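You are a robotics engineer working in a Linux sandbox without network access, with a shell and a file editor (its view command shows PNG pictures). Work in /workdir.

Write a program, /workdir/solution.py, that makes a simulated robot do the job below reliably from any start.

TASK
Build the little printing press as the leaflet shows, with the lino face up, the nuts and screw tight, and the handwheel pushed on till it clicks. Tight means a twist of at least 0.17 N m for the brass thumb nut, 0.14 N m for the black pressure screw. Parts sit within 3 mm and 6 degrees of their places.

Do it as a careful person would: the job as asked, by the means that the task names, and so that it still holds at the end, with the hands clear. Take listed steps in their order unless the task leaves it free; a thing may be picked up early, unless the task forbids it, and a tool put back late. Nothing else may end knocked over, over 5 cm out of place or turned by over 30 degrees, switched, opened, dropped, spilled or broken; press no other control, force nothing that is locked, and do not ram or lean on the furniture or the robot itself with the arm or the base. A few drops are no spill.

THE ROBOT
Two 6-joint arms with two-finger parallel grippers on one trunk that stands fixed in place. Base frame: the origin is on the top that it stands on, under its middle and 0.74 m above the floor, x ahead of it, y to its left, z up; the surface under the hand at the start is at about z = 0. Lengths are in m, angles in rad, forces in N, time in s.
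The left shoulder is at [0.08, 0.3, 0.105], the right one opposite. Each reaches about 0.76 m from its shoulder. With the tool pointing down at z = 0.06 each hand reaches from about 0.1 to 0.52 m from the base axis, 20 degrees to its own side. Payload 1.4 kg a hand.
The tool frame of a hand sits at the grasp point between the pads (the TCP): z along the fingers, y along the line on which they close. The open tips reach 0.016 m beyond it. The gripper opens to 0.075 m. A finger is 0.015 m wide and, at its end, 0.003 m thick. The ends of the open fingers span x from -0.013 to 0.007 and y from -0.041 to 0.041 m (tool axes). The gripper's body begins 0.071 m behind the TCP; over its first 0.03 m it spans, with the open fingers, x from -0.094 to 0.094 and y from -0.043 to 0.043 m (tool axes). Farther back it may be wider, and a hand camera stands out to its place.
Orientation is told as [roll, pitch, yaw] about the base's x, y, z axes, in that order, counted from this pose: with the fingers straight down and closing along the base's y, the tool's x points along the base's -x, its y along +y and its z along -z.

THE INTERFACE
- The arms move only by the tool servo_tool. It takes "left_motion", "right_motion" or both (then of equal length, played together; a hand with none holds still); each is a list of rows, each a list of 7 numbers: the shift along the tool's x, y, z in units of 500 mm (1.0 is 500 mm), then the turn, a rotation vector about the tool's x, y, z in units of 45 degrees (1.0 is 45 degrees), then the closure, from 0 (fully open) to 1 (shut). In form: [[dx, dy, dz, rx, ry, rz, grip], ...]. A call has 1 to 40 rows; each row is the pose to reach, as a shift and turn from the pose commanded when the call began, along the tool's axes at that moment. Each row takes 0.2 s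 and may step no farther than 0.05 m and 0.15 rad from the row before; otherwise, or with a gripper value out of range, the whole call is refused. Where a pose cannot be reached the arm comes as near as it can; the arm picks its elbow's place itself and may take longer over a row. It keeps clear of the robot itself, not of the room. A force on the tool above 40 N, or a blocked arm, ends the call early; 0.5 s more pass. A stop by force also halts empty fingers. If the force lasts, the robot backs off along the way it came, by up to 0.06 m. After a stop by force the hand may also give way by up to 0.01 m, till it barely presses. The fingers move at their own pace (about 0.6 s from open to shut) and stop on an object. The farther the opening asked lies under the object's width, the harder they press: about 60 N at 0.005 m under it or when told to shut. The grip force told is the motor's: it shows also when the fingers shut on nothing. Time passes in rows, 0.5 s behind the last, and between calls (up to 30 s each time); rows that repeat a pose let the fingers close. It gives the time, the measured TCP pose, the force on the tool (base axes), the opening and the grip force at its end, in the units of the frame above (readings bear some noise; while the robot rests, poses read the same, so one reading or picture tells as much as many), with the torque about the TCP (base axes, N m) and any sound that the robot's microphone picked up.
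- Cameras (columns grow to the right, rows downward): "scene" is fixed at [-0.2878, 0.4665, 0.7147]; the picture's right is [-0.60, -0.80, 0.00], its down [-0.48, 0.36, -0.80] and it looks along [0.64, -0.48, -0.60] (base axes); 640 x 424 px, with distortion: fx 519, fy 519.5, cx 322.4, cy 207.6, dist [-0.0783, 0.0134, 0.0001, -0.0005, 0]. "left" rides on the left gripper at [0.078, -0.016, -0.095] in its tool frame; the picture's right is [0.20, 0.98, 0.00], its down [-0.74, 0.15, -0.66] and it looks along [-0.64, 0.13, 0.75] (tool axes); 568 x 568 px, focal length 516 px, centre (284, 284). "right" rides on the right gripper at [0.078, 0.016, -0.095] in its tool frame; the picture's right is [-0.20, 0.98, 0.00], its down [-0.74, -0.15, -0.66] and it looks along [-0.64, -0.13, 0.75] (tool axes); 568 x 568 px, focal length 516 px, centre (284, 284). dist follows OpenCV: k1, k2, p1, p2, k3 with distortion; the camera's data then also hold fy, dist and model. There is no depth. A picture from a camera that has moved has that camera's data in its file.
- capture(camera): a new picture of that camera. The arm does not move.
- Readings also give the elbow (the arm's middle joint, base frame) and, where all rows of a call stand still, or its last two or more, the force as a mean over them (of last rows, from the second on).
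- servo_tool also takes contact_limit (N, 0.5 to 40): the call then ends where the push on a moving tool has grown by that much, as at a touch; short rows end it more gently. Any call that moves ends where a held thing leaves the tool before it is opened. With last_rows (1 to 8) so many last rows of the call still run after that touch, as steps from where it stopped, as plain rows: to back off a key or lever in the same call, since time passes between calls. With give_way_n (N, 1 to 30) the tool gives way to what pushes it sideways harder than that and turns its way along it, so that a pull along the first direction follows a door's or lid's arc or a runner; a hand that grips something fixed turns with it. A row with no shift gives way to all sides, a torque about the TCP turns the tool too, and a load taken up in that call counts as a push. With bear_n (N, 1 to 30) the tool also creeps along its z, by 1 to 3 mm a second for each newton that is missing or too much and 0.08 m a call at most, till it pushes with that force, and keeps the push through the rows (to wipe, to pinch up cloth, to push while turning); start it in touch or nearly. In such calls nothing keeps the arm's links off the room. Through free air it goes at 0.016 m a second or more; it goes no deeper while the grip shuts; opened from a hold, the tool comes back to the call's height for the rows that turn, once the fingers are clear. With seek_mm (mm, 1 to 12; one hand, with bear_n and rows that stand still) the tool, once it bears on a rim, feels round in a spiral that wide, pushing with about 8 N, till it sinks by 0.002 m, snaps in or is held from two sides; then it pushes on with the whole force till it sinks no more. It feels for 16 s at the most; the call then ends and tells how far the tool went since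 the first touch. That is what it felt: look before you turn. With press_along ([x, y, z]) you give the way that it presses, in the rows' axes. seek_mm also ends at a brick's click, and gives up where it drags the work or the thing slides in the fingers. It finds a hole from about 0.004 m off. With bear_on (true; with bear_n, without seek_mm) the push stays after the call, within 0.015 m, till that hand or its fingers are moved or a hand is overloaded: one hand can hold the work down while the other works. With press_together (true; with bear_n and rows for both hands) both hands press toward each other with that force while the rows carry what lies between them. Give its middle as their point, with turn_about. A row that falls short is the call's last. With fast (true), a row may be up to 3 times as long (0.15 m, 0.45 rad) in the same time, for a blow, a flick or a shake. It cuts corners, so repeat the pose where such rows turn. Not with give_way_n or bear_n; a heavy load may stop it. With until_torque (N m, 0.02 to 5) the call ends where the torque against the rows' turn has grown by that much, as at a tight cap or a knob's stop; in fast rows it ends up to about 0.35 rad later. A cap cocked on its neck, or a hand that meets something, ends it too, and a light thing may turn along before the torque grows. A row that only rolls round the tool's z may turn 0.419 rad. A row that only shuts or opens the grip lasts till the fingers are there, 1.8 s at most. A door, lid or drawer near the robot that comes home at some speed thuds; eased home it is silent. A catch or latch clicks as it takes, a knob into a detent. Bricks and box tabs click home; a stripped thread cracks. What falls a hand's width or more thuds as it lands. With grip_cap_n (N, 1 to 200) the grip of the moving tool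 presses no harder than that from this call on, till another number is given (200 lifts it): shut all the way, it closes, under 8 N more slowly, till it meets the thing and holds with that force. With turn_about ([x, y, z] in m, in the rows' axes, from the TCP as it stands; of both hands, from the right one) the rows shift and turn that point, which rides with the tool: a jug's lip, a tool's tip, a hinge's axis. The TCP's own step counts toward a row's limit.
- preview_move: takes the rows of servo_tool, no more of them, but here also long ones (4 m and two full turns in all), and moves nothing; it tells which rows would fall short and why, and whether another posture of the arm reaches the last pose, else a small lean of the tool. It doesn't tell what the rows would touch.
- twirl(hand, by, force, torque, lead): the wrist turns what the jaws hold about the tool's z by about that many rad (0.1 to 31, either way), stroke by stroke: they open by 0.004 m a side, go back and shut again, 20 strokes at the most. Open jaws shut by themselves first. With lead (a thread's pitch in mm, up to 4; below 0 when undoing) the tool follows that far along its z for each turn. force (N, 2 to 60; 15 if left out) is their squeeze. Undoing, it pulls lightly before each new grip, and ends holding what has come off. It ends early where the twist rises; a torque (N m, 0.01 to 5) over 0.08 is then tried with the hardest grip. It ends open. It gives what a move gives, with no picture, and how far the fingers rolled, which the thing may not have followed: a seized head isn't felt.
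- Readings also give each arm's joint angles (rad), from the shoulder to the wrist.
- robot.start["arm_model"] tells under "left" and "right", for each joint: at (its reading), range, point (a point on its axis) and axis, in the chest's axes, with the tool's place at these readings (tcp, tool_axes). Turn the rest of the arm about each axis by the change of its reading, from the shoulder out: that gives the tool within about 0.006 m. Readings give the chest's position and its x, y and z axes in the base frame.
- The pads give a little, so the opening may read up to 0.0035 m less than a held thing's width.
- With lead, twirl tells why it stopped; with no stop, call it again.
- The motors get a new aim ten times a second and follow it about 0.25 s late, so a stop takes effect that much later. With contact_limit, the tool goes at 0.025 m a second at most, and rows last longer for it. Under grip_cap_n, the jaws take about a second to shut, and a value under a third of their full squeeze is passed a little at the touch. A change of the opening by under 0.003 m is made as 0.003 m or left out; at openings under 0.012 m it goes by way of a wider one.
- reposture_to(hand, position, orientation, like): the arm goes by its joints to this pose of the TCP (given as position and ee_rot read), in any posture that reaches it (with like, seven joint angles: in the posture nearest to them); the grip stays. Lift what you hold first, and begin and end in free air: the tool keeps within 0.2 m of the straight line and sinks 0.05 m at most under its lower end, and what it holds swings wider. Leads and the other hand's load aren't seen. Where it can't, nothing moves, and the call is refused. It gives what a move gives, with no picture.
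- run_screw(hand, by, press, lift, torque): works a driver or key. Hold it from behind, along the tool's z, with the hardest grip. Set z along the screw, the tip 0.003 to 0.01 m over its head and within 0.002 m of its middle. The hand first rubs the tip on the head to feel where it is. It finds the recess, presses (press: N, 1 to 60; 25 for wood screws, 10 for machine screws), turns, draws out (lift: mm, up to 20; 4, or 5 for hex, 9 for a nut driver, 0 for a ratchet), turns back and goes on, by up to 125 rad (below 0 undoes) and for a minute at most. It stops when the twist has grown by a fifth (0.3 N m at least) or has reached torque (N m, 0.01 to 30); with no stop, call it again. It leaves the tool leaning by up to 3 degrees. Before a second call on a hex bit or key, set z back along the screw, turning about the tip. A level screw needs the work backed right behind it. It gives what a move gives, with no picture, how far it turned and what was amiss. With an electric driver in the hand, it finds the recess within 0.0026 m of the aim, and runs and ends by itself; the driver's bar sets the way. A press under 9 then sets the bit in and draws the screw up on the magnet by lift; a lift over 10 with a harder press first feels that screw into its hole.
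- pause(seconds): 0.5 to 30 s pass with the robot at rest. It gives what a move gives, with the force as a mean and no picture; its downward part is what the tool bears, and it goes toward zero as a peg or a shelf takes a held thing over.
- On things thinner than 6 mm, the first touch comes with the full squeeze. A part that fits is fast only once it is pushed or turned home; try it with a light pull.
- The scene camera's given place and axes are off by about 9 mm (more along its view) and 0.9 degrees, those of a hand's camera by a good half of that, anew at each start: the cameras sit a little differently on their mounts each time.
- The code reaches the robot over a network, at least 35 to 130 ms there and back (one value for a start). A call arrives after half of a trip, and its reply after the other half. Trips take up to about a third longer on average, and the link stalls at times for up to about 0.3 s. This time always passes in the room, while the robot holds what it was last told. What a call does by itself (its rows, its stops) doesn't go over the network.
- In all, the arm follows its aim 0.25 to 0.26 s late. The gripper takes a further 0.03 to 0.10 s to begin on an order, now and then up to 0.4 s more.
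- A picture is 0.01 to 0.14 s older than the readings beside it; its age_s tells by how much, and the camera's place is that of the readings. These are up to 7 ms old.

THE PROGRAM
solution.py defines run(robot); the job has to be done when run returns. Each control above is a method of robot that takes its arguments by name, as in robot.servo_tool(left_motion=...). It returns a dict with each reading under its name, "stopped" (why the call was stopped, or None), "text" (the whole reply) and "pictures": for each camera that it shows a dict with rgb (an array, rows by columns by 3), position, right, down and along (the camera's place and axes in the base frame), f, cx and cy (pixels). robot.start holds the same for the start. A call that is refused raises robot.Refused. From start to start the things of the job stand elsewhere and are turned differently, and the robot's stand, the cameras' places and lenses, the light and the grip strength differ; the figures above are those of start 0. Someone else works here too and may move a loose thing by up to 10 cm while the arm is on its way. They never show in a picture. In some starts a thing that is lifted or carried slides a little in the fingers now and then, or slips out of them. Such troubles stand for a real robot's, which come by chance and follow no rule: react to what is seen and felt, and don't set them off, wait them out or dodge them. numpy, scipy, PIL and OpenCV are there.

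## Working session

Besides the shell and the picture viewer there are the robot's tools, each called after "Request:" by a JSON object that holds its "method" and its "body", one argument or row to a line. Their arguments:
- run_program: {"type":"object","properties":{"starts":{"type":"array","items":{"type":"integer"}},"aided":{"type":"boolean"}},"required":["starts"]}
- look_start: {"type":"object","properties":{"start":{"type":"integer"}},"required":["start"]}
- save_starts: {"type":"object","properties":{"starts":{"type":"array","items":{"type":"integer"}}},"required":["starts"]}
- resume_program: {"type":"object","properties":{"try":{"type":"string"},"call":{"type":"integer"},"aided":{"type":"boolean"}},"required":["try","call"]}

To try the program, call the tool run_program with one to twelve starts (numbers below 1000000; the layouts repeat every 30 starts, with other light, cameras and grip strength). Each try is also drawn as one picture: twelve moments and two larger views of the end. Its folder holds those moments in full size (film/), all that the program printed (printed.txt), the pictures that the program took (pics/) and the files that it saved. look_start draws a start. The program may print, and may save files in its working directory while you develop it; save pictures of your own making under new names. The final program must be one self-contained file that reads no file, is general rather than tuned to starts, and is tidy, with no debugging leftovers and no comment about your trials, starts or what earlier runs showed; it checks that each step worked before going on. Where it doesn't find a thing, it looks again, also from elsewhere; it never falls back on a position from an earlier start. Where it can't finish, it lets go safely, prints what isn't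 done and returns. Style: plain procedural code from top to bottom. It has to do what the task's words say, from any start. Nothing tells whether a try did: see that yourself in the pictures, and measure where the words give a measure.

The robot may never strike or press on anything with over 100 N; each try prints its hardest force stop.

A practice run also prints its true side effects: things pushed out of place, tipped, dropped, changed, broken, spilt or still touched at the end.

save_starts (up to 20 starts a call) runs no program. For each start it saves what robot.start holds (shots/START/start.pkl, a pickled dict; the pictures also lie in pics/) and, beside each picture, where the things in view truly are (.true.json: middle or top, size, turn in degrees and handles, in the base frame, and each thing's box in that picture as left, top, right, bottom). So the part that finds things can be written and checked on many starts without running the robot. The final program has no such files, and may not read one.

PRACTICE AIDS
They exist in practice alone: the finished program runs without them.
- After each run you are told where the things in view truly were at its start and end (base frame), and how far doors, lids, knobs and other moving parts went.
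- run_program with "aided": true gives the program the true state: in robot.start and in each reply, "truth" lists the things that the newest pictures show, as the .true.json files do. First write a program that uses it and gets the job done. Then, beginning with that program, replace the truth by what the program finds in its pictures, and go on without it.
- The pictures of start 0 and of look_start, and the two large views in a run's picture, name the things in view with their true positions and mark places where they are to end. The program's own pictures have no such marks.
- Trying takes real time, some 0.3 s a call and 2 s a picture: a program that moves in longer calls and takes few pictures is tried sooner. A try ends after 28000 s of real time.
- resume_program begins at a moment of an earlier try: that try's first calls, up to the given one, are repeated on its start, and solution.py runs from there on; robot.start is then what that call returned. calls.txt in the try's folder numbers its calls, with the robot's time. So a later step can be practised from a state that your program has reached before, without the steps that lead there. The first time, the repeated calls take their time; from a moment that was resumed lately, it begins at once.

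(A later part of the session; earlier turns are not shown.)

```bash
cd /workdir; cat src/a_geometry.py src/b_shapes.py
```

```text
"""Builds the little printing press with both arms.

The hand cameras find the parts by matching their shapes. Pictures of the press frame
calibrate the arms. Each part is taken with a grasp that also suits its place, lined up
by sight, set in and checked. Poses are 4 x 4 matrices in metres; shapes are given in mm.
"""
import functools
import itertools
from types import SimpleNamespace as Record

import cv2
import numpy as np
from scipy.optimize import least_squares
from scipy.sparse.csgraph import dijkstra
from scipy.spatial import ConvexHull

X, Y, Z = np.eye(3)
MM = 0.001
PI = np.pi
HERE = np.eye(4)
invert = np.linalg.inv


class Trouble(Exception):
    """A step did not work out."""


# ---------------------------------------------------------------- poses

def rigid(turn=(0, 0, 0), shift=(0, 0, 0)):
    pose = np.eye(4)
    pose[:3, :3] = cv2.Rodrigues(np.array(turn, float))[0]
    pose[:3, 3] = shift
    return pose


def moved(shift):
    return rigid(shift=shift)


def from_axes(x, y, z, origin):
    pose = np.eye(4)
    left, _, right = np.linalg.svd(np.array([x, y, z], float).T)
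    pose[:3, :3], pose[:3, 3] = left @ right, origin
    return pose


def apply(pose, points):
    return points @ pose[:3, :3].T + pose[:3, 3]


def apply_all(poses, points):
    return points @ np.swapaxes(poses[:, :3, :3], 1, 2) + poses[:, None, :3, 3]


def twist(pose):
    """The shift and the rotation vector of a pose."""
    return np.concatenate([pose[:3, 3], cv2.Rodrigues(pose[:3, :3])[0].ravel()])


def untwist(step):
    return rigid(step[3:], step[:3])


def adjoint(pose):
    """Carries a small twist from a pose's own axes to those that the pose is given in."""
    carry = np.zeros((6, 6))
    carry[:3, :3] = carry[3:, 3:] = pose[:3, :3]
    carry[:3, 3:] = np.cross(pose[:3, 3], pose[:3, :3].T).T
    return carry


def turned_about(point, turn):
    return moved(point) @ rigid(turn) @ moved(-np.asarray(point))


def length(vectors):
    return np.sqrt(np.sum(np.square(vectors), axis=-1))


def unit(vectors):
    return vectors / (length(vectors)[..., None] + 1e-12)


def angle_between(a, b):
    return np.arccos(np.clip(np.sum(unit(a) * unit(b), axis=-1), -1, 1))


# ---------------------------------------------------------------- shapes made of convex solids

def box(xs, ys, zs):
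    return np.array(list(itertools.product(xs, ys, zs)), float)


def stack(*layers):
    """A solid through rectangles, each given as (xs, ys, z)."""
    return np.vstack([box(xs, ys, [z]) for xs, ys, z in layers])


def lathe(profile, axis=Z, origin=(0, 0, 0), sides=32):
    """A round solid from (radius, height) pairs."""
    turns = np.arange(sides)[:, None] * 2 * PI / sides
    circle = np.cos(turns) * np.roll(axis, 1) + np.sin(turns) * np.roll(axis, 2)
    return np.vstack([radius * circle + height * axis + origin for radius, height in profile])


def both(size):
    return -size, size


def mirrored(solids, *axes):
    for axis in axes:
        solids = solids + [solid * (1 - 2 * axis) for solid in solids]
    return solids


def depth(shape, points):
    """How far points lie outside the shape (below zero: inside)."""
    heights = points @ shape.planes[:, :3].T + shape.planes[:, 3]
    return np.maximum.reduceat(heights, shape.first, axis=1).min(1)


def edge_samples(corners, hull, step):
    """Rows of point, direction and the two face normals along a solid's edges."""
    rows = []
    normals = hull.equations[:, :3]
    for face, (triangle, neighbours) in enumerate(zip(hull.simplices, hull.neighbors)):
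        for k, other in enumerate(neighbours):
            if other > face and normals[face] @ normals[other] < 0.9999:
                a, b = corners[np.delete(triangle, k)]
                count = max(1, round(length(b - a) / step))
                shares = (np.arange(count)[:, None] + 0.5) / count
                rest = np.concatenate([unit(b - a), normals[face], normals[other]])
                rows.append(np.hstack([a + shares * (b - a), np.tile(rest, (count, 1))]))
    return np.vstack(rows)


def skin_samples(corners, hull, spacing):
    """Rows of point and normal, strewn evenly over a solid's faces."""
    triangles = corners[hull.simplices]
    areas = length(np.cross(triangles[:, 1] - triangles[:, 0], triangles[:, 2] - triangles[:, 0])) / 2
    chance = np.random.default_rng(0)
    faces = chance.choice(len(areas), int(areas.sum() / spacing ** 2) + 1, p=areas / areas.sum())
    shares = chance.dirichlet([2, 2, 2], len(faces))
    return np.hstack([np.einsum("nk,nkd->nd", shares, triangles[faces]), hull.equations[faces, :3]])


def make_shape(painted, rings=(), step=2.0):
    """painted: {tint: solids}. rings: (centre, radius, normal) of circles seen on its faces."""
    tints = [tint for tint in painted for _ in painted[tint]]
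    solids = [solid * MM for tint in painted for solid in painted[tint]]
    hulls = [ConvexHull(solid) for solid in solids]
    planes = [np.unique(hull.equations.round(6), axis=0) for hull in hulls]
    corners = np.vstack(solids)
    shape = Record(solids=solids, corners=corners, low=corners.min(0), high=corners.max(0),
                   planes=np.vstack(planes), first=np.cumsum([0] + [len(p) for p in planes[:-1]]),
                   outlines={})
    shape.centre = (shape.low + shape.high) / 2
    shape.radius = length(corners - shape.centre).max()

    edges = np.vstack([edge_samples(solid, hull, step * MM) for solid, hull in zip(solids, hulls)])
    at, one, two = edges[:, :3], edges[:, 6:9], edges[:, 9:12]
    left, right, over = (depth(shape, at + 0.2 * MM * unit(way)) < 0 for way in (one - two, two - one, one + two))
    sharp = np.sum(one * two, axis=1) < 0.92
    keep = np.where(sharp, np.where(over, left ^ right, ~(left ^ right)), ~over)
    edges, sharp = edges[keep], sharp[keep]
    shape.hull_points = np.vstack([edges[:, :3], corners])
    for centre, radius, normal in rings:
        spokes = lathe([(1, 0)], np.abs(normal), sides=max(12, int(2 * PI * radius / step)))
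        normals = np.tile(normal, (len(spokes), 2))
        edges = np.vstack([edges, np.hstack([(centre + radius * spokes) * MM, np.cross(normal, spokes), normals])])
        sharp = np.append(sharp, np.ones(len(spokes), bool))
    shape.edges, shape.sharp = edges, sharp

    skins = [skin_samples(solid, hull, shape.radius / 7) for solid, hull in zip(solids, hulls)]
    skin, tint = np.vstack(skins), np.repeat(tints, [len(rows) for rows in skins])
    outside = depth(shape, skin[:, :3] + 0.3 * MM * skin[:, 3:]) > 0
    shape.skin, shape.tint = skin[outside], tint[outside]
    points = np.vstack([shape.hull_points, shape.skin[:, :3]])
    shape.cloud = points[np.unique((points / min(0.018, shape.radius / 3)).round(), axis=0, return_index=True)[1]]
    return shape


def hidden(shape, eye, points, swell=-0.05 * MM):
    """Which points the shape, grown by swell, hides from the eye (all in the shape's axes)."""
    rays = points - eye
    reach = length(rays)[:, None]
    slope = (rays / reach) @ shape.planes[:, :3].T
    meets = (swell - shape.planes[:, :3] @ eye - shape.planes[:, 3]) / np.where(np.abs(slope) < 1e-9, 1e-9, slope)
    enter = np.maximum.reduceat(np.where(slope < -1e-9, meets, 0), shape.first, axis=1)
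    leave = np.minimum.reduceat(np.where(slope >= -1e-9, meets, 9), shape.first, axis=1)
    return ((enter < leave) & (enter < reach - 0.7 * MM)).any(1)


def gap(shape, pose, other, other_pose, far=0.02):
    """The clearance between two shapes, told up to far."""
    if length(apply(pose, shape.centre) - apply(other_pose, other.centre)) > shape.radius + other.radius + far:
        return far
    relative = invert(pose) @ other_pose
    for body, points in ((shape, apply(relative, other.hull_points)), (other, apply(invert(relative), shape.hull_points))):
        near = points[((points > body.low - far) & (points < body.high + far)).all(1)]
        if len(near):
            far = min(far, depth(body, near).min())
    return far


# ---------------------------------------------------------------- the press and its parts
# Every part is drawn as it sits in the press: x along the bed, y along the rollers, z up.

STUDS = [np.array([-18.5, 41, 0]), np.array([18.5, -41, 0])]


def frame_shape():
    post = np.vstack([stack(((10.6, 41.8), (35.2, 46.9), 11.7), ((11.6, 26), (35.2, 46.9), 121.9)),
                      box([10.6], (35.2, 46.9), [120])])
    legs = [box(xs, (18.9, 25.3), (11.7, 43.3)) for xs in ((20.2, 29.9), (69.5, 79))]
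    guide = stack(((15, 26.2), (29.6, 35.2), 44.1), ((15, 26.2), (29.6, 35.2), 58.8), ((15, 26.2), (34, 35.2), 62.5))
    studs = [lathe([(2.95, 121.9), (2.95, 145.3), (2, 146.2)], origin=stud, sides=16) for stud in STUDS]
    return make_shape({
        "green": [box(both(85), both(55.9), (1.3, 11.7))] + mirrored([post] + legs, X, Y)
        + mirrored([box(both(10.6), (35.2, 46.9), (11.7, 21.6))], Y),
        "steel": mirrored([box((16.9, 82.1), (18, 26.2), (43.3, 50))], X, Y) + studs,
        "bronze": mirrored([guide], X, Y)}, step=3)


def board_shape():
    """The parts board with its wooden rests, in the frame's axes."""
    rests = mirrored([box((-80, 40), (371, 380), (0, 15))], Y) + [box((80, 102), (154, 176), (0, 23.3))]
    rests += [box((48.5, 92), (y - 4, y + 4), (0, 9.5)) for y in (-167, -223)]
    for (x, half), y in itertools.product(((-30, 16), (-120, 11)), (-154, -236)):
        rests += [box((x - half, x + half), (y - 4, y + 4), (0, 10))]
        rests += [box((x + side * half, x + side * (half - 5.2)), (y - 4, y + 4), (10, 20.4)) for side in (-1, 1)]
    rests += [box((-82, -26), ys, (0, 11)) for ys in ((-305, -299.5), (-325, -319))]
    rests += [box(xs, (-319, -305), (0, 11)) for xs in ((-82, -77), (-31, -26))]
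    rests += [box((-40, 60), (276, 324), (0, 9.5)), box((-10, 50), (155, 175), (0, 9.5))]
    return make_shape({"grey": [box((-170, 130), both(380), (-6, 0))], "wood": rests}, step=5)


def surroundings_shape():
    """Room to keep out of, in the frame's axes: the leaflet, the wall and the goods beside the board."""
    return make_shape({"grey": [stack(((153, 400), (-200, 320), -6), ((275, 400), (-200, 320), 270)),
                                box((350, 400), both(800), (-6, 700)), box((220, 400), both(800), (-6, 30)),
                                box((-200, 50), (-800, -415), (-6, 45)), box((120, 400), (600, 800), (-6, 60))]}, step=15)


def bearing_shape():
    foot = stack((both(8.55), both(9), 0), (both(10.06), both(9), 2.5), (both(10.06), both(9), 9.1))
    prong = stack(((5.23, 10.06), both(9), 9.1), ((5.23, 10.06), both(9), 31), ((8, 10.06), both(9), 36))
    flange = stack(((10.06, 14), (7.7, 9), 2.5), ((10.06, 14), (6.25, 9), 5.5), ((10.06, 14), (6.25, 9), 36))
    return make_shape({"bronze": [foot] + mirrored([prong], X) + mirrored([flange], X, Y)}, step=1.5)


def block_shape():
    core = stack((both(8.3), both(4.9), 0), (both(10.06), both(6.25), 2.5), (both(10.06), both(6.25), 16))
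    cheek = stack((both(14), (7.7, 9), 5), (both(14), (6.25, 9), 8), (both(14), (6.25, 9), 16))
    return make_shape({"black": [core] + mirrored([cheek], Y)}, step=1.5)


def steel_roller_shape():
    return make_shape({"steel": [lathe([(13, -29), (14, -28), (14, 28), (13, 29)], Y),
                                 lathe([(4, -78), (5, -77), (5, 49), (4, 50)], Y, sides=20)]})


def rubber_roller_shape():
    return make_shape({"black": [lathe([(13.85, -34.5), (13.85, 34.5)], Y)], "steel": [lathe([(10, -47), (10, 47)], Y)]})


def bed_shape():
    rim = mirrored([box((27.8, 75), both(28.75), (5, 10))], X) + mirrored([box(both(27.8), (22.2, 28.75), (5, 10))], Y)
    return make_shape({"steel": [box(both(75), both(28.75), (0.3, 5))] + rim}, step=2.5)


def lino_shape():
    return make_shape({"wood": [box(both(27), both(21.8), (0.7, 10.5))], "print": [box(both(27), both(21.8), (10.5, 12.8))]})


def yoke_shape():
    return make_shape({"steel": [box(both(14), both(34), (0.2, 9.9))] + mirrored([box(both(8.9), (34, 47), (0.2, 9.9))], Y)})


def bridge_shape():
    holes = [((0, 0, 14), 3.6, Z)] + [(stud + z * Z, 3.2, way * Z) for stud in STUDS for z, way in ((9.9, 1), (0, -1))]
    return make_shape({"green": [box(both(26), both(53), (0, 9.9))], "brass": [lathe([(9.1, 9.9), (9.1, 14)], sides=24)]}, holes)


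def nut_shape():
    return make_shape({"brass": [lathe([(10.8, 4), (10.8, 14)]), lathe([(6, 0), (6, 4)], sides=20)]},
                      [((0, 0, 14), 2.75, Z), ((0, 0, 0), 2.75, -Z)], step=1.5)


def screw_shape():
    return make_shape({"black": [lathe([(14.7, 36), (14.7, 46.5), (13.5, 48)])],
                       "steel": [lathe([(2.7, 0), (4, 1.5), (4, 36)], sides=20)]}, step=1.5)


def wheel_shape():
    disc = lathe([(26, 0), (28, -2), (28, -12), (26, -14)], Y, sides=40)
    return make_shape({"red": [disc]}, [((0, 0, 0), 4.9, Y), ((0, -14, 0), 20.4, -Y), ((0, -14, 0), 9.1, -Y)])


def along(axis, places, start=(0, 0, 0)):
    return [np.add(start, place * axis) for place in places]


def make_kind(name, shape, tint, ups, grips, axis=Z, folds=2, weight=0.5):
    """ups: the ways up that it can rest. grips: (closing axis, width, middles). It looks the same folds times round axis."""
    return Record(name=name, shape=shape, tint=tint, ups=ups, grips=grips, axis=axis, round=folds > 2, weight=weight, grasps=None,
                  twins=np.array([rigid(axis * 2 * PI * k / folds) for k in range(folds)]))


def make_kinds():
    kinds = [
        make_kind("bed", bed_shape(), "steel", [Z], [(Y, 58, along(X, (0, 25, 40, 46, 52, 60), 7 * Z))], weight=3),
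        make_kind("bridge", bridge_shape(), "green", [Z, -Z], [(X, 52, box([0], (0, 12, 24), (5, 9)))], weight=2),
        make_kind("steel roller", steel_roller_shape(), "steel", [Z], [(X, 28, along(Y, range(-24, 25, 6)))], Y, 24, 5),
        make_kind("rubber roller", rubber_roller_shape(), "black", [Z], [(X, 28, along(Y, (-16, -8, 0, 8, 16)))], Y, 24, 2),
        make_kind("yoke", yoke_shape(), "steel", [Z], [(X, 28, along(Y, (0, 10, 20), 6 * Z))], weight=2),
        make_kind("handwheel", wheel_shape(), "red", [Z, Y, -Y],
                  [(X, 56, [(0, -7, 0)]), (Y, 14, [(0, -7, 20)]), (-Y, 14, [(0, -7, 20)])], Y, 24),
        make_kind("lino", lino_shape(), "print", [Z],
                  [(Y, 44, box((0, 10, 17, 22), [0], (9, 12, 15))), (X, 54, box([0], (0, 10), (9, 12)))], weight=0.2),
        make_kind("screw", screw_shape(), "black", [X, Z, -Z],
                  [(X, 30, along(Z, (40, 44))), (X, 8, along(Z, (18, 26))), (Z, 12, [(0, 12, 42)]), (-Z, 12, [(0, 12, 42)])], Z, 24),
        make_kind("bearing", bearing_shape(), "bronze", [Z, Y, X],
                  [(Y, 18, box((0, 7), [0], (8, 19, 29))), (X, 28, along(Z, (12, 20, 28)))]),
        make_kind("block", block_shape(), "black", [Z, Y, X, -Z], [(Y, 18, box((0, 6), [0], (9, 12))), (X, 28, along(Z, (9, 12)))]),
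        make_kind("nut", nut_shape(), "brass", [Z, -Z, X, unit(X + Z)],
                  [(X, 22, along(Z, (8, 11))), (Z, 14, [(0, 0, 7)]), (-Z, 14, [(0, 0, 7)])], Z, 24, 0.2)]
    kinds = {kind.name: kind for kind in kinds}
    kinds["rubber roller"].twins = np.vstack([kinds["rubber roller"].twins, rigid(PI * Z) @ kinds["rubber roller"].twins])
    return kinds


def make_step(name, place, gates, drop, guided, base=None, way=Z, entry=HERE, twist=0):
    """A step of the leaflet: a part's place in the frame, or on a base that is another part. The hand leaves it at entry.

    It is lined up at gates mm out along way. The hand should bring it to within drop mm of its entry, and within guided
    mm it gets there alone. A threaded part has to take twist N m."""
    seat = moved(np.multiply(place, MM))
    return Record(name=name, seat=seat, entry=seat @ entry, direct=entry is HERE, gates=np.multiply(gates, MM),
                  drop=drop * MM, guided=guided * MM, base=base, way=way, twist=twist)


STEPS = [make_step("bearing", (0, y, 21.6), (130, 103), 50, 75) for y in (41, -41)] + [
    make_step("steel roller", (0, 0, 36.2), (130,), 55, 70),
    make_step("bed", (-0.7, 0, 50.3), (102, 16), 7, 9),
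    make_step("lino", (-0.7, 0, 55), (76, 9), 0, 2, "bed", entry=rigid(0.112 * Y, (-0.014, 0, 0.003))),
    make_step("rubber roller", (0, 0, 82), (83, 56), 25, 35)] + [
    make_step("block", (0, y, 92), (60, 33), 18, 21) for y in (41, -41)] + [
    make_step("yoke", (0, 0, 108), (44, 17), 9, 11),
    make_step("bridge", (0, 0, 122), (36, 27), 5, 12)] + [
    make_step("nut", stud + 131.9 * Z, (21, 11), 2, 4, entry=moved(6.4 * MM * Z), twist=0.17) for stud in STUDS] + [
    make_step("screw", (0, 0, 117.9), (28, 13), 2, 4, "bridge", entry=moved(8 * MM * Z), twist=0.14),
    make_step("handwheel", (0, -66, 36.2), (26, 15), 0, 0, "steel roller", -Y)]


# ---------------------------------------------------------------- the hand, in the tool's axes

def finger_solids(opening):
    cuts = [((-4.5, 6.4), (0, 2.7), 16), ((-13.5, 6.8), (0, 4.1), 6), ((-27.4, 7.8), (0, 6.6), -12.6),
            ((-42, 8.8), (0.9, 13.5), -32), ((-66, 13), (0.5, 19), -52)]
    solids = [stack(a, b) for a, b in zip(cuts, cuts[1:])] + [box((-93, 14), (0, 22), (-66, -52))]
    return mirrored([solid + Y * opening / 2 for solid in solids], Y)


@functools.cache
def fingers_shape(opening):
    return make_shape({"black": finger_solids(opening)}, step=1.5)


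@functools.cache
def hand_shape(side, opening):
    """The whole hand at an opening in whole mm. side is 1 for the left one and -1 for the right."""
    camera = np.array([87, -18 * side, -105])
    body = [box((-94, 8), both(44), (-84, -66)), box((-94, -70), both(18), (-110, -84)),
            lathe([(32, -84), (32, -196)], origin=(-44, 0, 0), sides=12),
            np.vstack([box(both(5), both(5), both(5)) + end for end in (camera, (-20, 0, -114))]),
            lathe([(12, -19), (20, -8), (20, 8), (12, 19)], origin=camera, sides=8)]
    return make_shape({"black": finger_solids(opening) + body}, step=4)


@functools.cache
def hand_points(side, width, opening):
    """Points all over a hand whose fingers move between two openings."""
    shapes = [hand_shape(side, opening)] + [fingers_shape(size) for size in (width, (width + opening) // 2)]
    skins = [skin_samples(solid, ConvexHull(solid), 3.5 * MM)[:, :3] for solid in shapes[0].solids]
    points = np.vstack([shapes[0].hull_points] + skins + [shape.hull_points[shape.hull_points[:, 2] > -0.01] for shape in shapes[1:]])
    return points[(depth(shapes[0], points) > -MM) | (points[:, 2] > -0.01)].astype(np.float32)
```

```bash
cd /workdir; cat src/c_vision.py src/c_with_search.py src/d_arms.py
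```

```text
# ---------------------------------------------------------------- pictures

def make_view(shot, pose):
    """A picture with its camera's pose. The image is scaled so that its grain is about one."""
    rgb = shot["rgb"].astype(np.float32)
    image = np.sqrt(cv2.GaussianBlur(rgb, (0, 0), 0.7) + 4)
    grain = np.median(length(image[:, 2:] - image[:, :-2]))
    return Record(rgb=rgb, image=image / max(grain, 0.05), pose=pose, f=shot["f"], size=np.array(rgb.shape[1::-1]),
                  centre=np.array([shot["cx"], shot["cy"]]) - 0.5, white=np.median(rgb, axis=(0, 1)),
                  screens=[], balls=np.zeros((0, 4)), maps={})


def project(view, points):
    """Pixels of points that are given in the camera's axes."""
    return points[..., :2] / np.maximum(points[..., 2:], 1e-3) * view.f + view.centre


def look_up(image, pixels):
    pixels = pixels.astype(np.float32).reshape(len(pixels), -1, 2)
    return cv2.remap(image, pixels[..., 0], pixels[..., 1], cv2.INTER_LINEAR, borderMode=cv2.BORDER_REPLICATE)


def outline(shape, eye):
    """The edge samples that an eye sees on the shape alone."""
    towards = eye - shape.edges[:, :3]
    one, two = (np.sum(towards * shape.edges[:, k:k + 3], axis=1) > 0 for k in (6, 9))
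    edges = shape.edges[(one ^ two) | (one & two & shape.sharp)]
    return edges[~hidden(shape, eye, edges[:, :3])]


def facing_skin(shape, eye):
    index = np.nonzero(np.sum(unit(eye - shape.skin[:, :3]) * shape.skin[:, 3:], axis=1) > 0.15)[0]
    return index[~hidden(shape, eye, shape.skin[index, :3])]


def in_sight(view, thing, points, screens):
    """Which points of a thing lie in the picture and behind none of the screens."""
    placed = apply(thing.pose, points)
    local = apply(invert(view.pose), placed)
    pixels = project(view, local)
    clear = (pixels > 4).all(1) & (pixels < view.size - 5).all(1) & (local[:, 2] > 0.02)
    eye = view.pose[:3, 3]
    rays, reach = unit(placed - eye), length(placed - eye)[:, None]
    ahead = rays @ (view.balls[:, :3] - eye).T
    clear &= ~((length(view.balls[:, :3] - eye) ** 2 - ahead ** 2 < view.balls[:, 3] ** 2) & (ahead > 0) & (ahead < reach)).any(1)
    for screen in screens:
        middle = apply(screen.pose, screen.shape.centre) - eye
        near = clear & (middle @ middle - (rays @ middle) ** 2 < (screen.shape.radius + 2 * MM) ** 2)
        if screen is not thing and near.any():
            back = invert(screen.pose)
            clear[near] = ~hidden(screen.shape, apply(back, eye), apply(back, placed[near]), screen.swell)
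    return clear


def screens_of(view, things):
    """What may hide something in a view: the given things, and the hands as they stood then."""
    return list(things) + [Record(shape=shape, pose=view.pose @ pose, swell=swell) for shape, pose, swell in view.screens]


def edge_pixels(view, relative, edges):
    """Camera points, pixels and image normals of edge samples."""
    points = apply(relative, edges[:, :3])
    pixels = project(view, points)
    along = unit(project(view, points + 0.1 * MM * edges[:, 3:6] @ relative[:3, :3].T) - pixels)
    return points, pixels, along[:, ::-1] * [1, -1]


def seen_edges(view, thing, things):
    edges = outline(thing.shape, apply(invert(thing.pose), view.pose[:3, 3]))
    return edges[in_sight(view, thing, edges[:, :3], screens_of(view, things))]


def match_edges(view, pixels, normals, width):
    """For each sample: the offset to the likeliest edge across it, and how good that edge is."""
    reach = int(max(3, 2.5 * width))
    offsets = np.arange(-reach - 1, reach + 1.01, 0.5)
    line = pixels[:, None] + offsets[:, None] * normals[:, None]
    aside = normals[:, None, ::-1] * [1, -1]
    strands = [look_up(view.image, line + k * aside) for k in (-2, 0, 2)]
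    profile = sum(strands) / 3
    across = length(profile[:, 3:-1] - profile[:, 1:-3])
    along = length((strands[2] - strands[0])[:, 2:-2]) / 4
    offsets = offsets[2:-2]
    peak = np.zeros_like(across)
    peak[:, 1:-1] = (across[:, 1:-1] > across[:, :-2]) & (across[:, 1:-1] >= across[:, 2:])
    worth = peak * across ** 2 / (across ** 2 + 2 + 2 * along ** 2) * np.exp(-0.5 * (offsets / width) ** 2)
    best, rows = worth.argmax(1).clip(1, len(offsets) - 2), np.arange(len(pixels))
    a, b, c = (across[rows, best + k] for k in (-1, 0, 1))
    return offsets[best] + 0.25 * np.clip((a - c) / np.minimum(a - 2 * b + c, -1e-6), -2, 2), worth[rows, best]


def tie(first, on_first, second, on_second, spread):
    """A belief that two places coincide, within spread (mm and degrees, in their own axes)."""
    return first, on_first, second, on_second, 1 / (np.array(spread) * np.repeat([MM, PI / 180], 3))


def adjust(free, sights, ties, things, widths):
    """Moves the free views and things till the edges of all sights (view, thing) lie on the pictures' edges.

    Gives the covariance of the first of them, in its own axes."""
    place = {id(item): slice(6 * k, 6 * k + 6) for k, item in enumerate(free)}

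    def spread_out(*parts):
        rows = np.zeros((len(parts[0][1]), 6 * len(free)))
        for item, columns in parts:
            if id(item) in place:
                rows[:, place[id(item)]] += columns
        return rows

    for round_, width in enumerate(widths):
        if round_ % 2 == 0:
            samples = [seen_edges(view, thing, things) for view, thing in sights]
        slopes, misses, worths = [np.zeros((0, 6 * len(free)))], [[]], [[]]
        for (view, thing), edges in zip(sights, samples):
            if len(edges) < 6:
                continue
            relative = invert(view.pose) @ thing.pose
            points, pixels, normals = edge_pixels(view, relative, edges)
            miss, worth = match_edges(view, pixels, normals, width)
            pull = np.c_[normals, -np.sum(normals * points[:, :2], axis=1) / points[:, 2]] * view.f / points[:, 2:]
            own = pull @ relative[:3, :3]
            slopes.append(spread_out((thing, np.c_[own, np.cross(edges[:, :3], own)]),
                                     (view, -np.c_[pull, np.cross(points, pull)])))
            misses.append(miss)
            worths.append(worth / max(1, width / 1.5) ** 2)
        slopes, misses, worths = np.vstack(slopes), np.concatenate(misses), np.concatenate(worths)
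        stiffness, drive = np.eye(6 * len(free)) * 1e-3, np.zeros(6 * len(free))
        for first, on_first, second, on_second, weights in ties:
            rows = weights[:, None] * spread_out((first, -adjoint(invert(on_first))), (second, adjoint(invert(on_second))))
            stiffness += rows.T @ rows
            drive -= rows.T @ (weights * twist(invert(first.pose @ on_first) @ second.pose @ on_second))
        step = np.zeros(6 * len(free))
        for _ in range(4):
            weighted = slopes.T * (worths / (1 + ((misses - slopes @ step) / (0.5 * width)) ** 2))
            step = np.linalg.solve(weighted @ slopes + stiffness, weighted @ misses + drive)
        for item in free:
            item.pose = item.pose @ untwist(step[place[id(item)]])
    return invert(weighted @ slopes + stiffness)[:6, :6]



def fit_score(view, thing, things):
    """How well the picture bears out a thing's edges, most of all its silhouette, and the share of them in sight."""
    eye = apply(invert(thing.pose), view.pose[:3, 3])
    whole = outline(thing.shape, eye)
    edges = whole[in_sight(view, thing, whole[:, :3], screens_of(view, things))]
    if len(edges) < 12:
        return 0, 0
    _, pixels, normals = edge_pixels(view, invert(view.pose) @ thing.pose, edges)
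    misses, worths = match_edges(view, pixels, normals, 3)
    hits = worths * (np.abs(misses) < 1.2)
    rim = np.prod([np.sum((eye - edges[:, :3]) * edges[:, k:k + 3], axis=1) for k in (6, 9)], axis=0) < 0
    present = np.average(np.minimum(hits / 0.5, 1), weights=0.3 + rim)
    return 0.4 * hits.sum() / (worths.sum() + 0.1) + 0.6 * present, len(edges) / len(whole)

# ---------------------------------------------------------------- searching pictures

TINTS = ["green", "bronze", "brass", "black", "red", "steel", "wood", "print"]
BORDER = 100


def ramp(values, none, full):
    return np.clip((values - none) / (full - none), 0, 1)


def tint_fits(view, colours):
    """For each tint, how well the colours fit it."""
    red, light, blue = np.moveaxis(np.log((colours + 3) / (view.white + 3)), -1, 0)
    warm, yellow = red - light, light - blue
    plain = ramp(np.abs(warm - 0.03) + np.abs(yellow) + 0.06 * np.minimum(light, 0), 0.22, 0.1)
    return [ramp(warm, -0.08, -0.2), ramp(yellow, 0.3, 0.55) * ramp(yellow - warm, 0.05, 0.25),
            ramp(yellow, 0.3, 0.5) * ramp(yellow - 1.6 * warm, -0.05, 0.2), plain * ramp(light, -0.25, -0.6),
            ramp(warm - yellow, 0.15, 0.45), plain * ramp(light, -1.3, -0.7), ramp(warm, 0.12, 0.25) * ramp(yellow, 0.1, 0.25),
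            ramp(warm, 0.015, 0.05) * ramp(yellow, 0.2, 0.11)]


def tint_score(view, thing, things):
    """How well the picture bears out a thing's colours."""
    shape = thing.shape
    index = facing_skin(shape, apply(invert(thing.pose), view.pose[:3, 3]))
    index = index[in_sight(view, thing, shape.skin[index, :3], screens_of(view, things))]
    if len(index) < 4:
        return 0
    pixels = project(view, apply(invert(view.pose) @ thing.pose, shape.skin[index, :3]))
    fits = tint_fits(view, look_up(cv2.blur(view.rgb, (3, 3)), pixels)[:, 0])
    return np.mean([fits[TINTS.index(tint)][k] for k, tint in enumerate(shape.tint[index])])


def edge_maps(view, size):
    """For eight directions, how clearly an edge runs by each pixel."""
    small = cv2.resize(view.image, size, interpolation=cv2.INTER_AREA)
    right, down = cv2.Sobel(small, -1, 1, 0) / 8, cv2.Sobel(small, -1, 0, 1) / 8
    cosine, sine = (right ** 2 - down ** 2).sum(2), (2 * right * down).sum(2)
    power = np.hypot(cosine, sine) + 1e-6
    crest = np.maximum(np.sqrt(power) - 0.8 * cv2.blur(np.sqrt(power), (7, 7)), 0) ** 2
    fits = [np.maximum(0, (cosine * np.cos(turn) + sine * np.sin(turn)) / power) ** 2 for turn in np.arange(8) * PI / 4]
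    return [cv2.GaussianBlur(cv2.dilate(fit * crest / (crest + 0.25), np.ones((3, 3))), (0, 0), 0.8) for fit in fits]


def feature_maps(view, shrink):
    """Edge and tint maps at a reduced size, with a neutral value on the fingers and round the picture."""
    if shrink not in view.maps:
        size = tuple(view.size // shrink)
        maps = np.array(edge_maps(view, size) + tint_fits(view, cv2.resize(view.rgb, size, interpolation=cv2.INTER_AREA)), np.float32)
        covered = np.zeros(size[::-1], np.uint8)
        for shape, pose, _ in view.screens[:1]:
            for solid in shape.solids:
                cv2.fillConvexPoly(covered, cv2.convexHull((project(view, apply(pose, solid)) / shrink).astype(np.int32)), 1)
        maps[:, cv2.dilate(covered, np.ones((3, 3))) > 0] = 0.3
        view.maps[shrink] = np.pad(maps, ((0, 0), (BORDER, BORDER), (BORDER, BORDER)), constant_values=0.3)
    return view.maps[shrink]


def features(shape, eye):
    """A sample of the edges and skin that show from about this eye: points, edge directions and tint channels."""
    way = eye - shape.centre
    key = (*np.round(unit(way) * 8), length(way) < 4 * shape.radius)
    if key not in shape.outlines:
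        chance = np.random.default_rng(0)
        edges, skin = outline(shape, eye), facing_skin(shape, eye)
        edges, skin = edges[np.resize(chance.permutation(len(edges)), 72)], np.resize(chance.permutation(skin), 24)
        shape.outlines[key] = (np.vstack([edges[:, :3], shape.skin[skin, :3]]), edges[:, 3:6],
                               [8 + TINTS.index(tint) for tint in shape.tint[skin]])
    return shape.outlines[key]


def slide(view, shape, poses, reach, coarsest=3):
    """Shifts each pose by up to reach pixels to where it fits the picture best. Gives (score, pose), best first."""
    relative = invert(view.pose) @ poses
    middles = apply_all(relative, shape.centre[None])[:, 0]
    shrink = 2 ** int(np.clip(np.log2(shape.radius * view.f / length(middles[0]) / 13), 1, coarsest))
    points, directions, tints = map(np.array, zip(*[features(shape, invert(pose)[:3, 3]) for pose in relative]))
    pixels = project(view, apply_all(relative, points))
    along = project(view, apply_all(relative, points[:, :72] + 0.1 * MM * directions)) - pixels[:, :72]
    channels = np.hstack([np.round(np.arctan2(along[..., 1], along[..., 0]) * 8 / PI + 4).astype(int) % 8, tints])
    maps, reach = feature_maps(view, shrink), int(reach / shrink) + 1
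    windows = np.lib.stride_tricks.sliding_window_view(maps, (2 * reach + 1,) * 2, axis=(1, 2))
    corners = (((pixels + 0.5) / shrink).astype(int) + BORDER - reach).clip(0, np.array(windows.shape[2:0:-1]) - 1)
    found = []
    for pose, middle, channel, corner in zip(relative, middles, channels, corners):
        scores = windows[channel, corner[:, 1], corner[:, 0]].mean(0)
        shift = np.array(np.unravel_index(scores.argmax(), scores.shape))[::-1] - reach
        ray = np.append(middle[:2] / middle[2] + shift * shrink / view.f, 1)
        found.append((scores.max(), view.pose @ rigid(np.cross(unit(middle), unit(ray))) @ pose))
    return sorted(found, key=lambda entry: -entry[0])


def likely_shifts(view, things, screens, reach):
    """The three shifts of up to reach that best bring the edges of some things, taken together, onto the picture's."""
    seen = [edge_pixels(view, invert(view.pose) @ thing.pose, seen_edges(view, thing, screens)) for thing in things]
    points, _, normals = map(np.vstack, zip(*seen))
    if len(points) < 12:
        return []
    chosen = np.random.default_rng(0).permutation(len(points))[:250]
    points, normals = points[chosen], normals[chosen]
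    across = np.linspace(-reach, reach, 2 * int(np.clip(reach * view.f / np.median(points[:, 2]) / 3, 2, 16)) + 1)
    shifts = box(across, across, np.linspace(-reach, reach, 9))
    maps = feature_maps(view, 2)
    cells = ((project(view, points + shifts[:, None]) + 0.5) / 2 + BORDER).astype(int).clip(0, maps.shape[1] - 1)
    channels = np.round(np.arctan2(normals[:, 1], normals[:, 0]) * 8 / PI).astype(int) % 8
    scores = maps[channels, cells[..., 1], cells[..., 0]].mean(1) - 0.03 * (length(shifts) / reach) ** 2
    best = []
    for _ in range(3):
        best.append(shifts[scores.argmax()])
        scores[length(shifts - best[-1]) < reach / 3] = -1
    return [view.pose[:3, :3] @ shift for shift in best]


def resting(shape, up, height=0):
    """The pose of a shape that rests this way up, with its middle over the origin."""
    pose = rigid(unit(np.cross(up, Z) + 1e-6 * X) * angle_between(up, Z)) @ moved(-shape.centre)
    return moved((height - apply(pose, shape.corners)[:, 2].min()) * Z) @ pose


def rest_poses(kind, ups, step=10):
    """The different looking poses of a kind on a level top."""
    poses = []
    for up in ups:
        upright = abs(up @ kind.axis) > 0.99
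        turns = np.arange(0, 360 / len(kind.twins) if upright else 360, 360 if upright and kind.round else step)
        poses += list(spin(2, np.radians(turns)) @ resting(kind.shape, up))
    return np.array(poses)


def search(view, kind, height, wanted):
    """Likely poses of a kind on a top at this height, at the places that are wanted. Gives (score, pose), best first."""
    found = []
    poses, eye = rest_poses(kind, kind.ups), view.pose[:3, 3]
    fitting = feature_maps(view, 4)[8 + TINTS.index(kind.tint), BORDER:, BORDER:]
    for pixel in itertools.product(range(55, view.size[0], 92), range(55, 400, 92)):
        ray = view.pose[:3, :3] @ np.append((pixel - view.centre) / view.f, 1)
        place = eye + ray * (eye[2] - height - kind.shape.centre[2]) / max(-ray[2], 0.01)
        column, row = np.array(pixel) // 4
        if wanted(place) and (fitting[max(row - 14, 0):row + 14, max(column - 14, 0):column + 14] > 0.45).sum() > 8:
            found += slide(view, kind.shape, moved((*place[:2], height)) @ poses, 52)[:3]
    return sorted(found, key=lambda entry: -entry[0])

# ---------------------------------------------------------------- the arms' kinematics
# Joints: base, shoulder, elbow, wrist pitch, wrist yaw, roll. All of this works on stacks of poses, too.

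JOINTS = [0, 1, 3, 4, 5, 6]
SHOULDER, UPPER_ARM, FOREARM, WRIST = 0.02 * X, 0.264 * Z, 0.245 * X + 0.06 * Z, -0.074 * Z
TOOL_DOWN = np.diag([-1.0, 1, -1, 1])
FLANGE = moved((-0.044, 0, -0.1663)) @ TOOL_DOWN
ARM_BALLS = [(0, (0, 0, -75), 55), (0, (12, 0, -10), 52), (1, (0, 0, 60), 42), (1, (0, 0, 110), 36), (1, (0, 0, 160), 36),
             (1, (0, 0, 210), 42), (2, (0, 0, 5), 55), (2, (40, 0, 55), 48), (2, (95, 0, 60), 35), (2, (145, 0, 60), 33),
             (2, (195, 0, 60), 35), (3, (0, 0, -5), 48), (3, (68, 0, -74), 44)]
HAND_BALLS = [((-44, 0, -160), 40), ((-48, 0, -115), 42), ((-70, 26, -70), 36), ((-70, -26, -70), 36), ((-14, 26, -66), 38),
              ((-14, -26, -66), 38), ((-10, 36, -18), 24), ((-10, -36, -18), 24), ((-8, 0, -14), 30), ((0, 38, 8), 10),
              ((0, -38, 8), 10), ((35, 0, -110), 18), ((87, 0, -105), 22)]
RADII = np.array([ball[-1] for ball in ARM_BALLS + HAND_BALLS]) * MM
POLE = np.array([[40, 0, 15, 48], [35, 0, 55, 38]] + [[40 - 0.33 * z, 0, z, 26] for z in range(90, 600, 35)]) * MM


def spin(axis, angles):
    """A stack of turns about coordinate axis 0, 1 or 2."""
    poses = np.zeros(np.shape(angles) + (4, 4)) + np.eye(4)
    i, j = (axis + 1) % 3, (axis + 2) % 3
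    poses[..., i, i] = poses[..., j, j] = np.cos(angles)
    poses[..., j, i] = np.sin(angles)
    poses[..., i, j] = -poses[..., j, i]
    return poses


def links(arm, joints):
    """The poses of turret, upper arm, forearm, wrist and tool."""
    q = np.moveaxis(joints, -1, 0)
    turret = moved(arm.base) @ spin(2, q[0])
    upper = turret @ moved(SHOULDER) @ spin(1, q[1])
    fore = upper @ moved(UPPER_ARM) @ spin(1, q[2] - PI / 2)
    wrist = fore @ moved(FOREARM) @ spin(1, q[3] - PI / 2)
    return turret, upper, fore, wrist, wrist @ moved(WRIST) @ spin(0, PI / 2 - q[4]) @ spin(2, -q[5]) @ FLANGE


def solve(arm, tools):
    """The joints that give these tool poses; not a number where the arm is too short."""
    hand = tools @ invert(FLANGE)
    out = hand[..., :3, 3] - arm.base
    base = np.arctan2(out[..., 1], out[..., 0])
    hand = spin(2, -base) @ hand
    pitch = np.arctan2(hand[..., 0, 2], hand[..., 2, 2])
    far = length(out[..., :2]) - SHOULDER[0] - WRIST[2] * np.sin(pitch)
    high = out[..., 2] - WRIST[2] * np.cos(pitch)
    upper, fore = UPPER_ARM[2], length(FOREARM)
    cosine = (far ** 2 + high ** 2 - upper ** 2 - fore ** 2) / (2 * upper * fore)
    bend = np.arccos(np.where(np.abs(cosine) < 1, cosine, np.nan))
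    shoulder = np.arctan2(far, high) - np.arctan2(fore * np.sin(bend), upper + fore * np.cos(bend))
    elbow = bend + np.arctan2(FOREARM[2], FOREARM[0])
    return np.stack([base, shoulder, elbow, pitch + PI - shoulder - elbow, PI / 2 + np.arcsin(hand[..., 1, 2].clip(-1, 1)),
                     np.arctan2(-hand[..., 1, 0], hand[..., 1, 1])], axis=-1)


def joint_errors(errors, joints):
    """How far the joints truly stand from their readings: an offset each, and sag under the arm's weight."""
    q = np.moveaxis(joints, -1, 0)
    hand = 0.15 * np.sin(q[1] + q[2] + q[3])
    fore = hand + 0.25 * np.sin(q[1] + q[2] - 0.24)
    levers = np.stack([0 * hand, fore + 0.26 * np.sin(q[1]), fore, hand, 0.1 * np.cos(q[4]), 0 * hand], axis=-1)
    return errors[:6] + errors[6:12] * levers


def camera_at(arm, joints, errors=None):
    """Where the hand's camera truly is at these joint readings."""
    errors = arm.errors if errors is None else errors
    return arm.offset @ links(arm, joints + joint_errors(errors, joints))[-1] @ arm.lens @ untwist(errors[12:])


def tool_at(arm, joints):
    """Where the fingers truly are at these joint readings."""
    return camera_at(arm, joints) @ invert(arm.eye)


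def joints_for(arm, tools):
    """The joint readings that truly bring the fingers to these poses."""
    true = solve(arm, invert(arm.offset) @ tools @ arm.eye @ invert(arm.lens @ untwist(arm.errors[12:])))
    return true - joint_errors(arm.errors, true - joint_errors(arm.errors, true))


def balls(arm, joints):
    """The middles of the balls that stand for the arm and its hand."""
    poses = links(arm, joints + joint_errors(arm.errors, joints))
    hand = [(4, np.add(at, -0.2 * arm.side * max(at[0], 0) * Y), radius) for at, radius in HAND_BALLS]
    return np.stack([poses[link][..., :3, :3] @ np.multiply(at, MM) + poses[link][..., :3, 3]
                     for link, at, _ in ARM_BALLS + hand], axis=-2)


def ball_gap(middles, radii, others, other_radii):
    return (length(middles[..., None, :] - others[..., None, :, :]) - radii[:, None] - other_radii).min((-1, -2))


def body_gap(arm, middles):
    """The clearance of an arm's balls from its own lower links, from the pole and from the table."""
    outer = len(ARM_BALLS) - 1
    own = ball_gap(middles[..., outer:, :], RADII[outer:], middles[..., :6, :], RADII[:6])
    pole = ball_gap(middles[..., 4:, :], RADII[4:], POLE[:, :3], POLE[:, 3])
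    table = (middles[..., 6:outer + 2, 2] - RADII[6:outer + 2]).min(-1)
    return np.minimum(np.minimum(own, pole), table)


def strain(arm, joints, spare=0.03):
    """A cost for postures: it grows near the joints' ends and the body, and is infinite beyond them."""
    room = np.minimum(joints - arm.limits[:, 0], arm.limits[:, 1] - joints)
    fine = (room > spare).all(-1)
    cost = np.full(joints.shape[:-1], np.inf)
    clearance = body_gap(arm, balls(arm, joints[fine]))
    cost[fine] = np.where(clearance > 0, np.exp(-clearance.clip(0) / 0.015) + np.exp(-room[fine] / 0.1).sum(-1)
                          + 0.3 * (joints[fine][:, 4] - PI / 2) ** 2, np.inf)
    return cost


def read_pose(reading, name):
    roll, pitch, yaw = reading[name + "_ee_rot"]
    return rigid(yaw * Z, reading[name + "_position"]) @ rigid(pitch * Y) @ rigid(roll * X) @ TOOL_DOWN


def camera_pose(shot):
    return from_axes(shot["right"], shot["down"], shot["along"], shot["position"])


def make_arm(start, name):
    model = start["arm_model"][name]
    limits = np.array(model["range"])[JOINTS]
    limits[0] = np.sort(limits[0] * model["axis"][0][2])
    limits[2, 0], limits[4] = 0.5, (0.4, PI - 0.4)
    side = 1 if name == "left" else -1
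    arm = Record(name=name, side=side, limits=limits, errors=np.zeros(18), sightings=[], droop=np.zeros(6), closure=0,
                 held=None, white=None, offset=np.eye(4),
                 base=np.add(start["chest position"], [*model["point"][0][:2], model["point"][1][2]]),
                 lens=invert(read_pose(start, name)) @ camera_pose(start["pictures"][name]))
    arm.eye = arm.lens
    return arm
```

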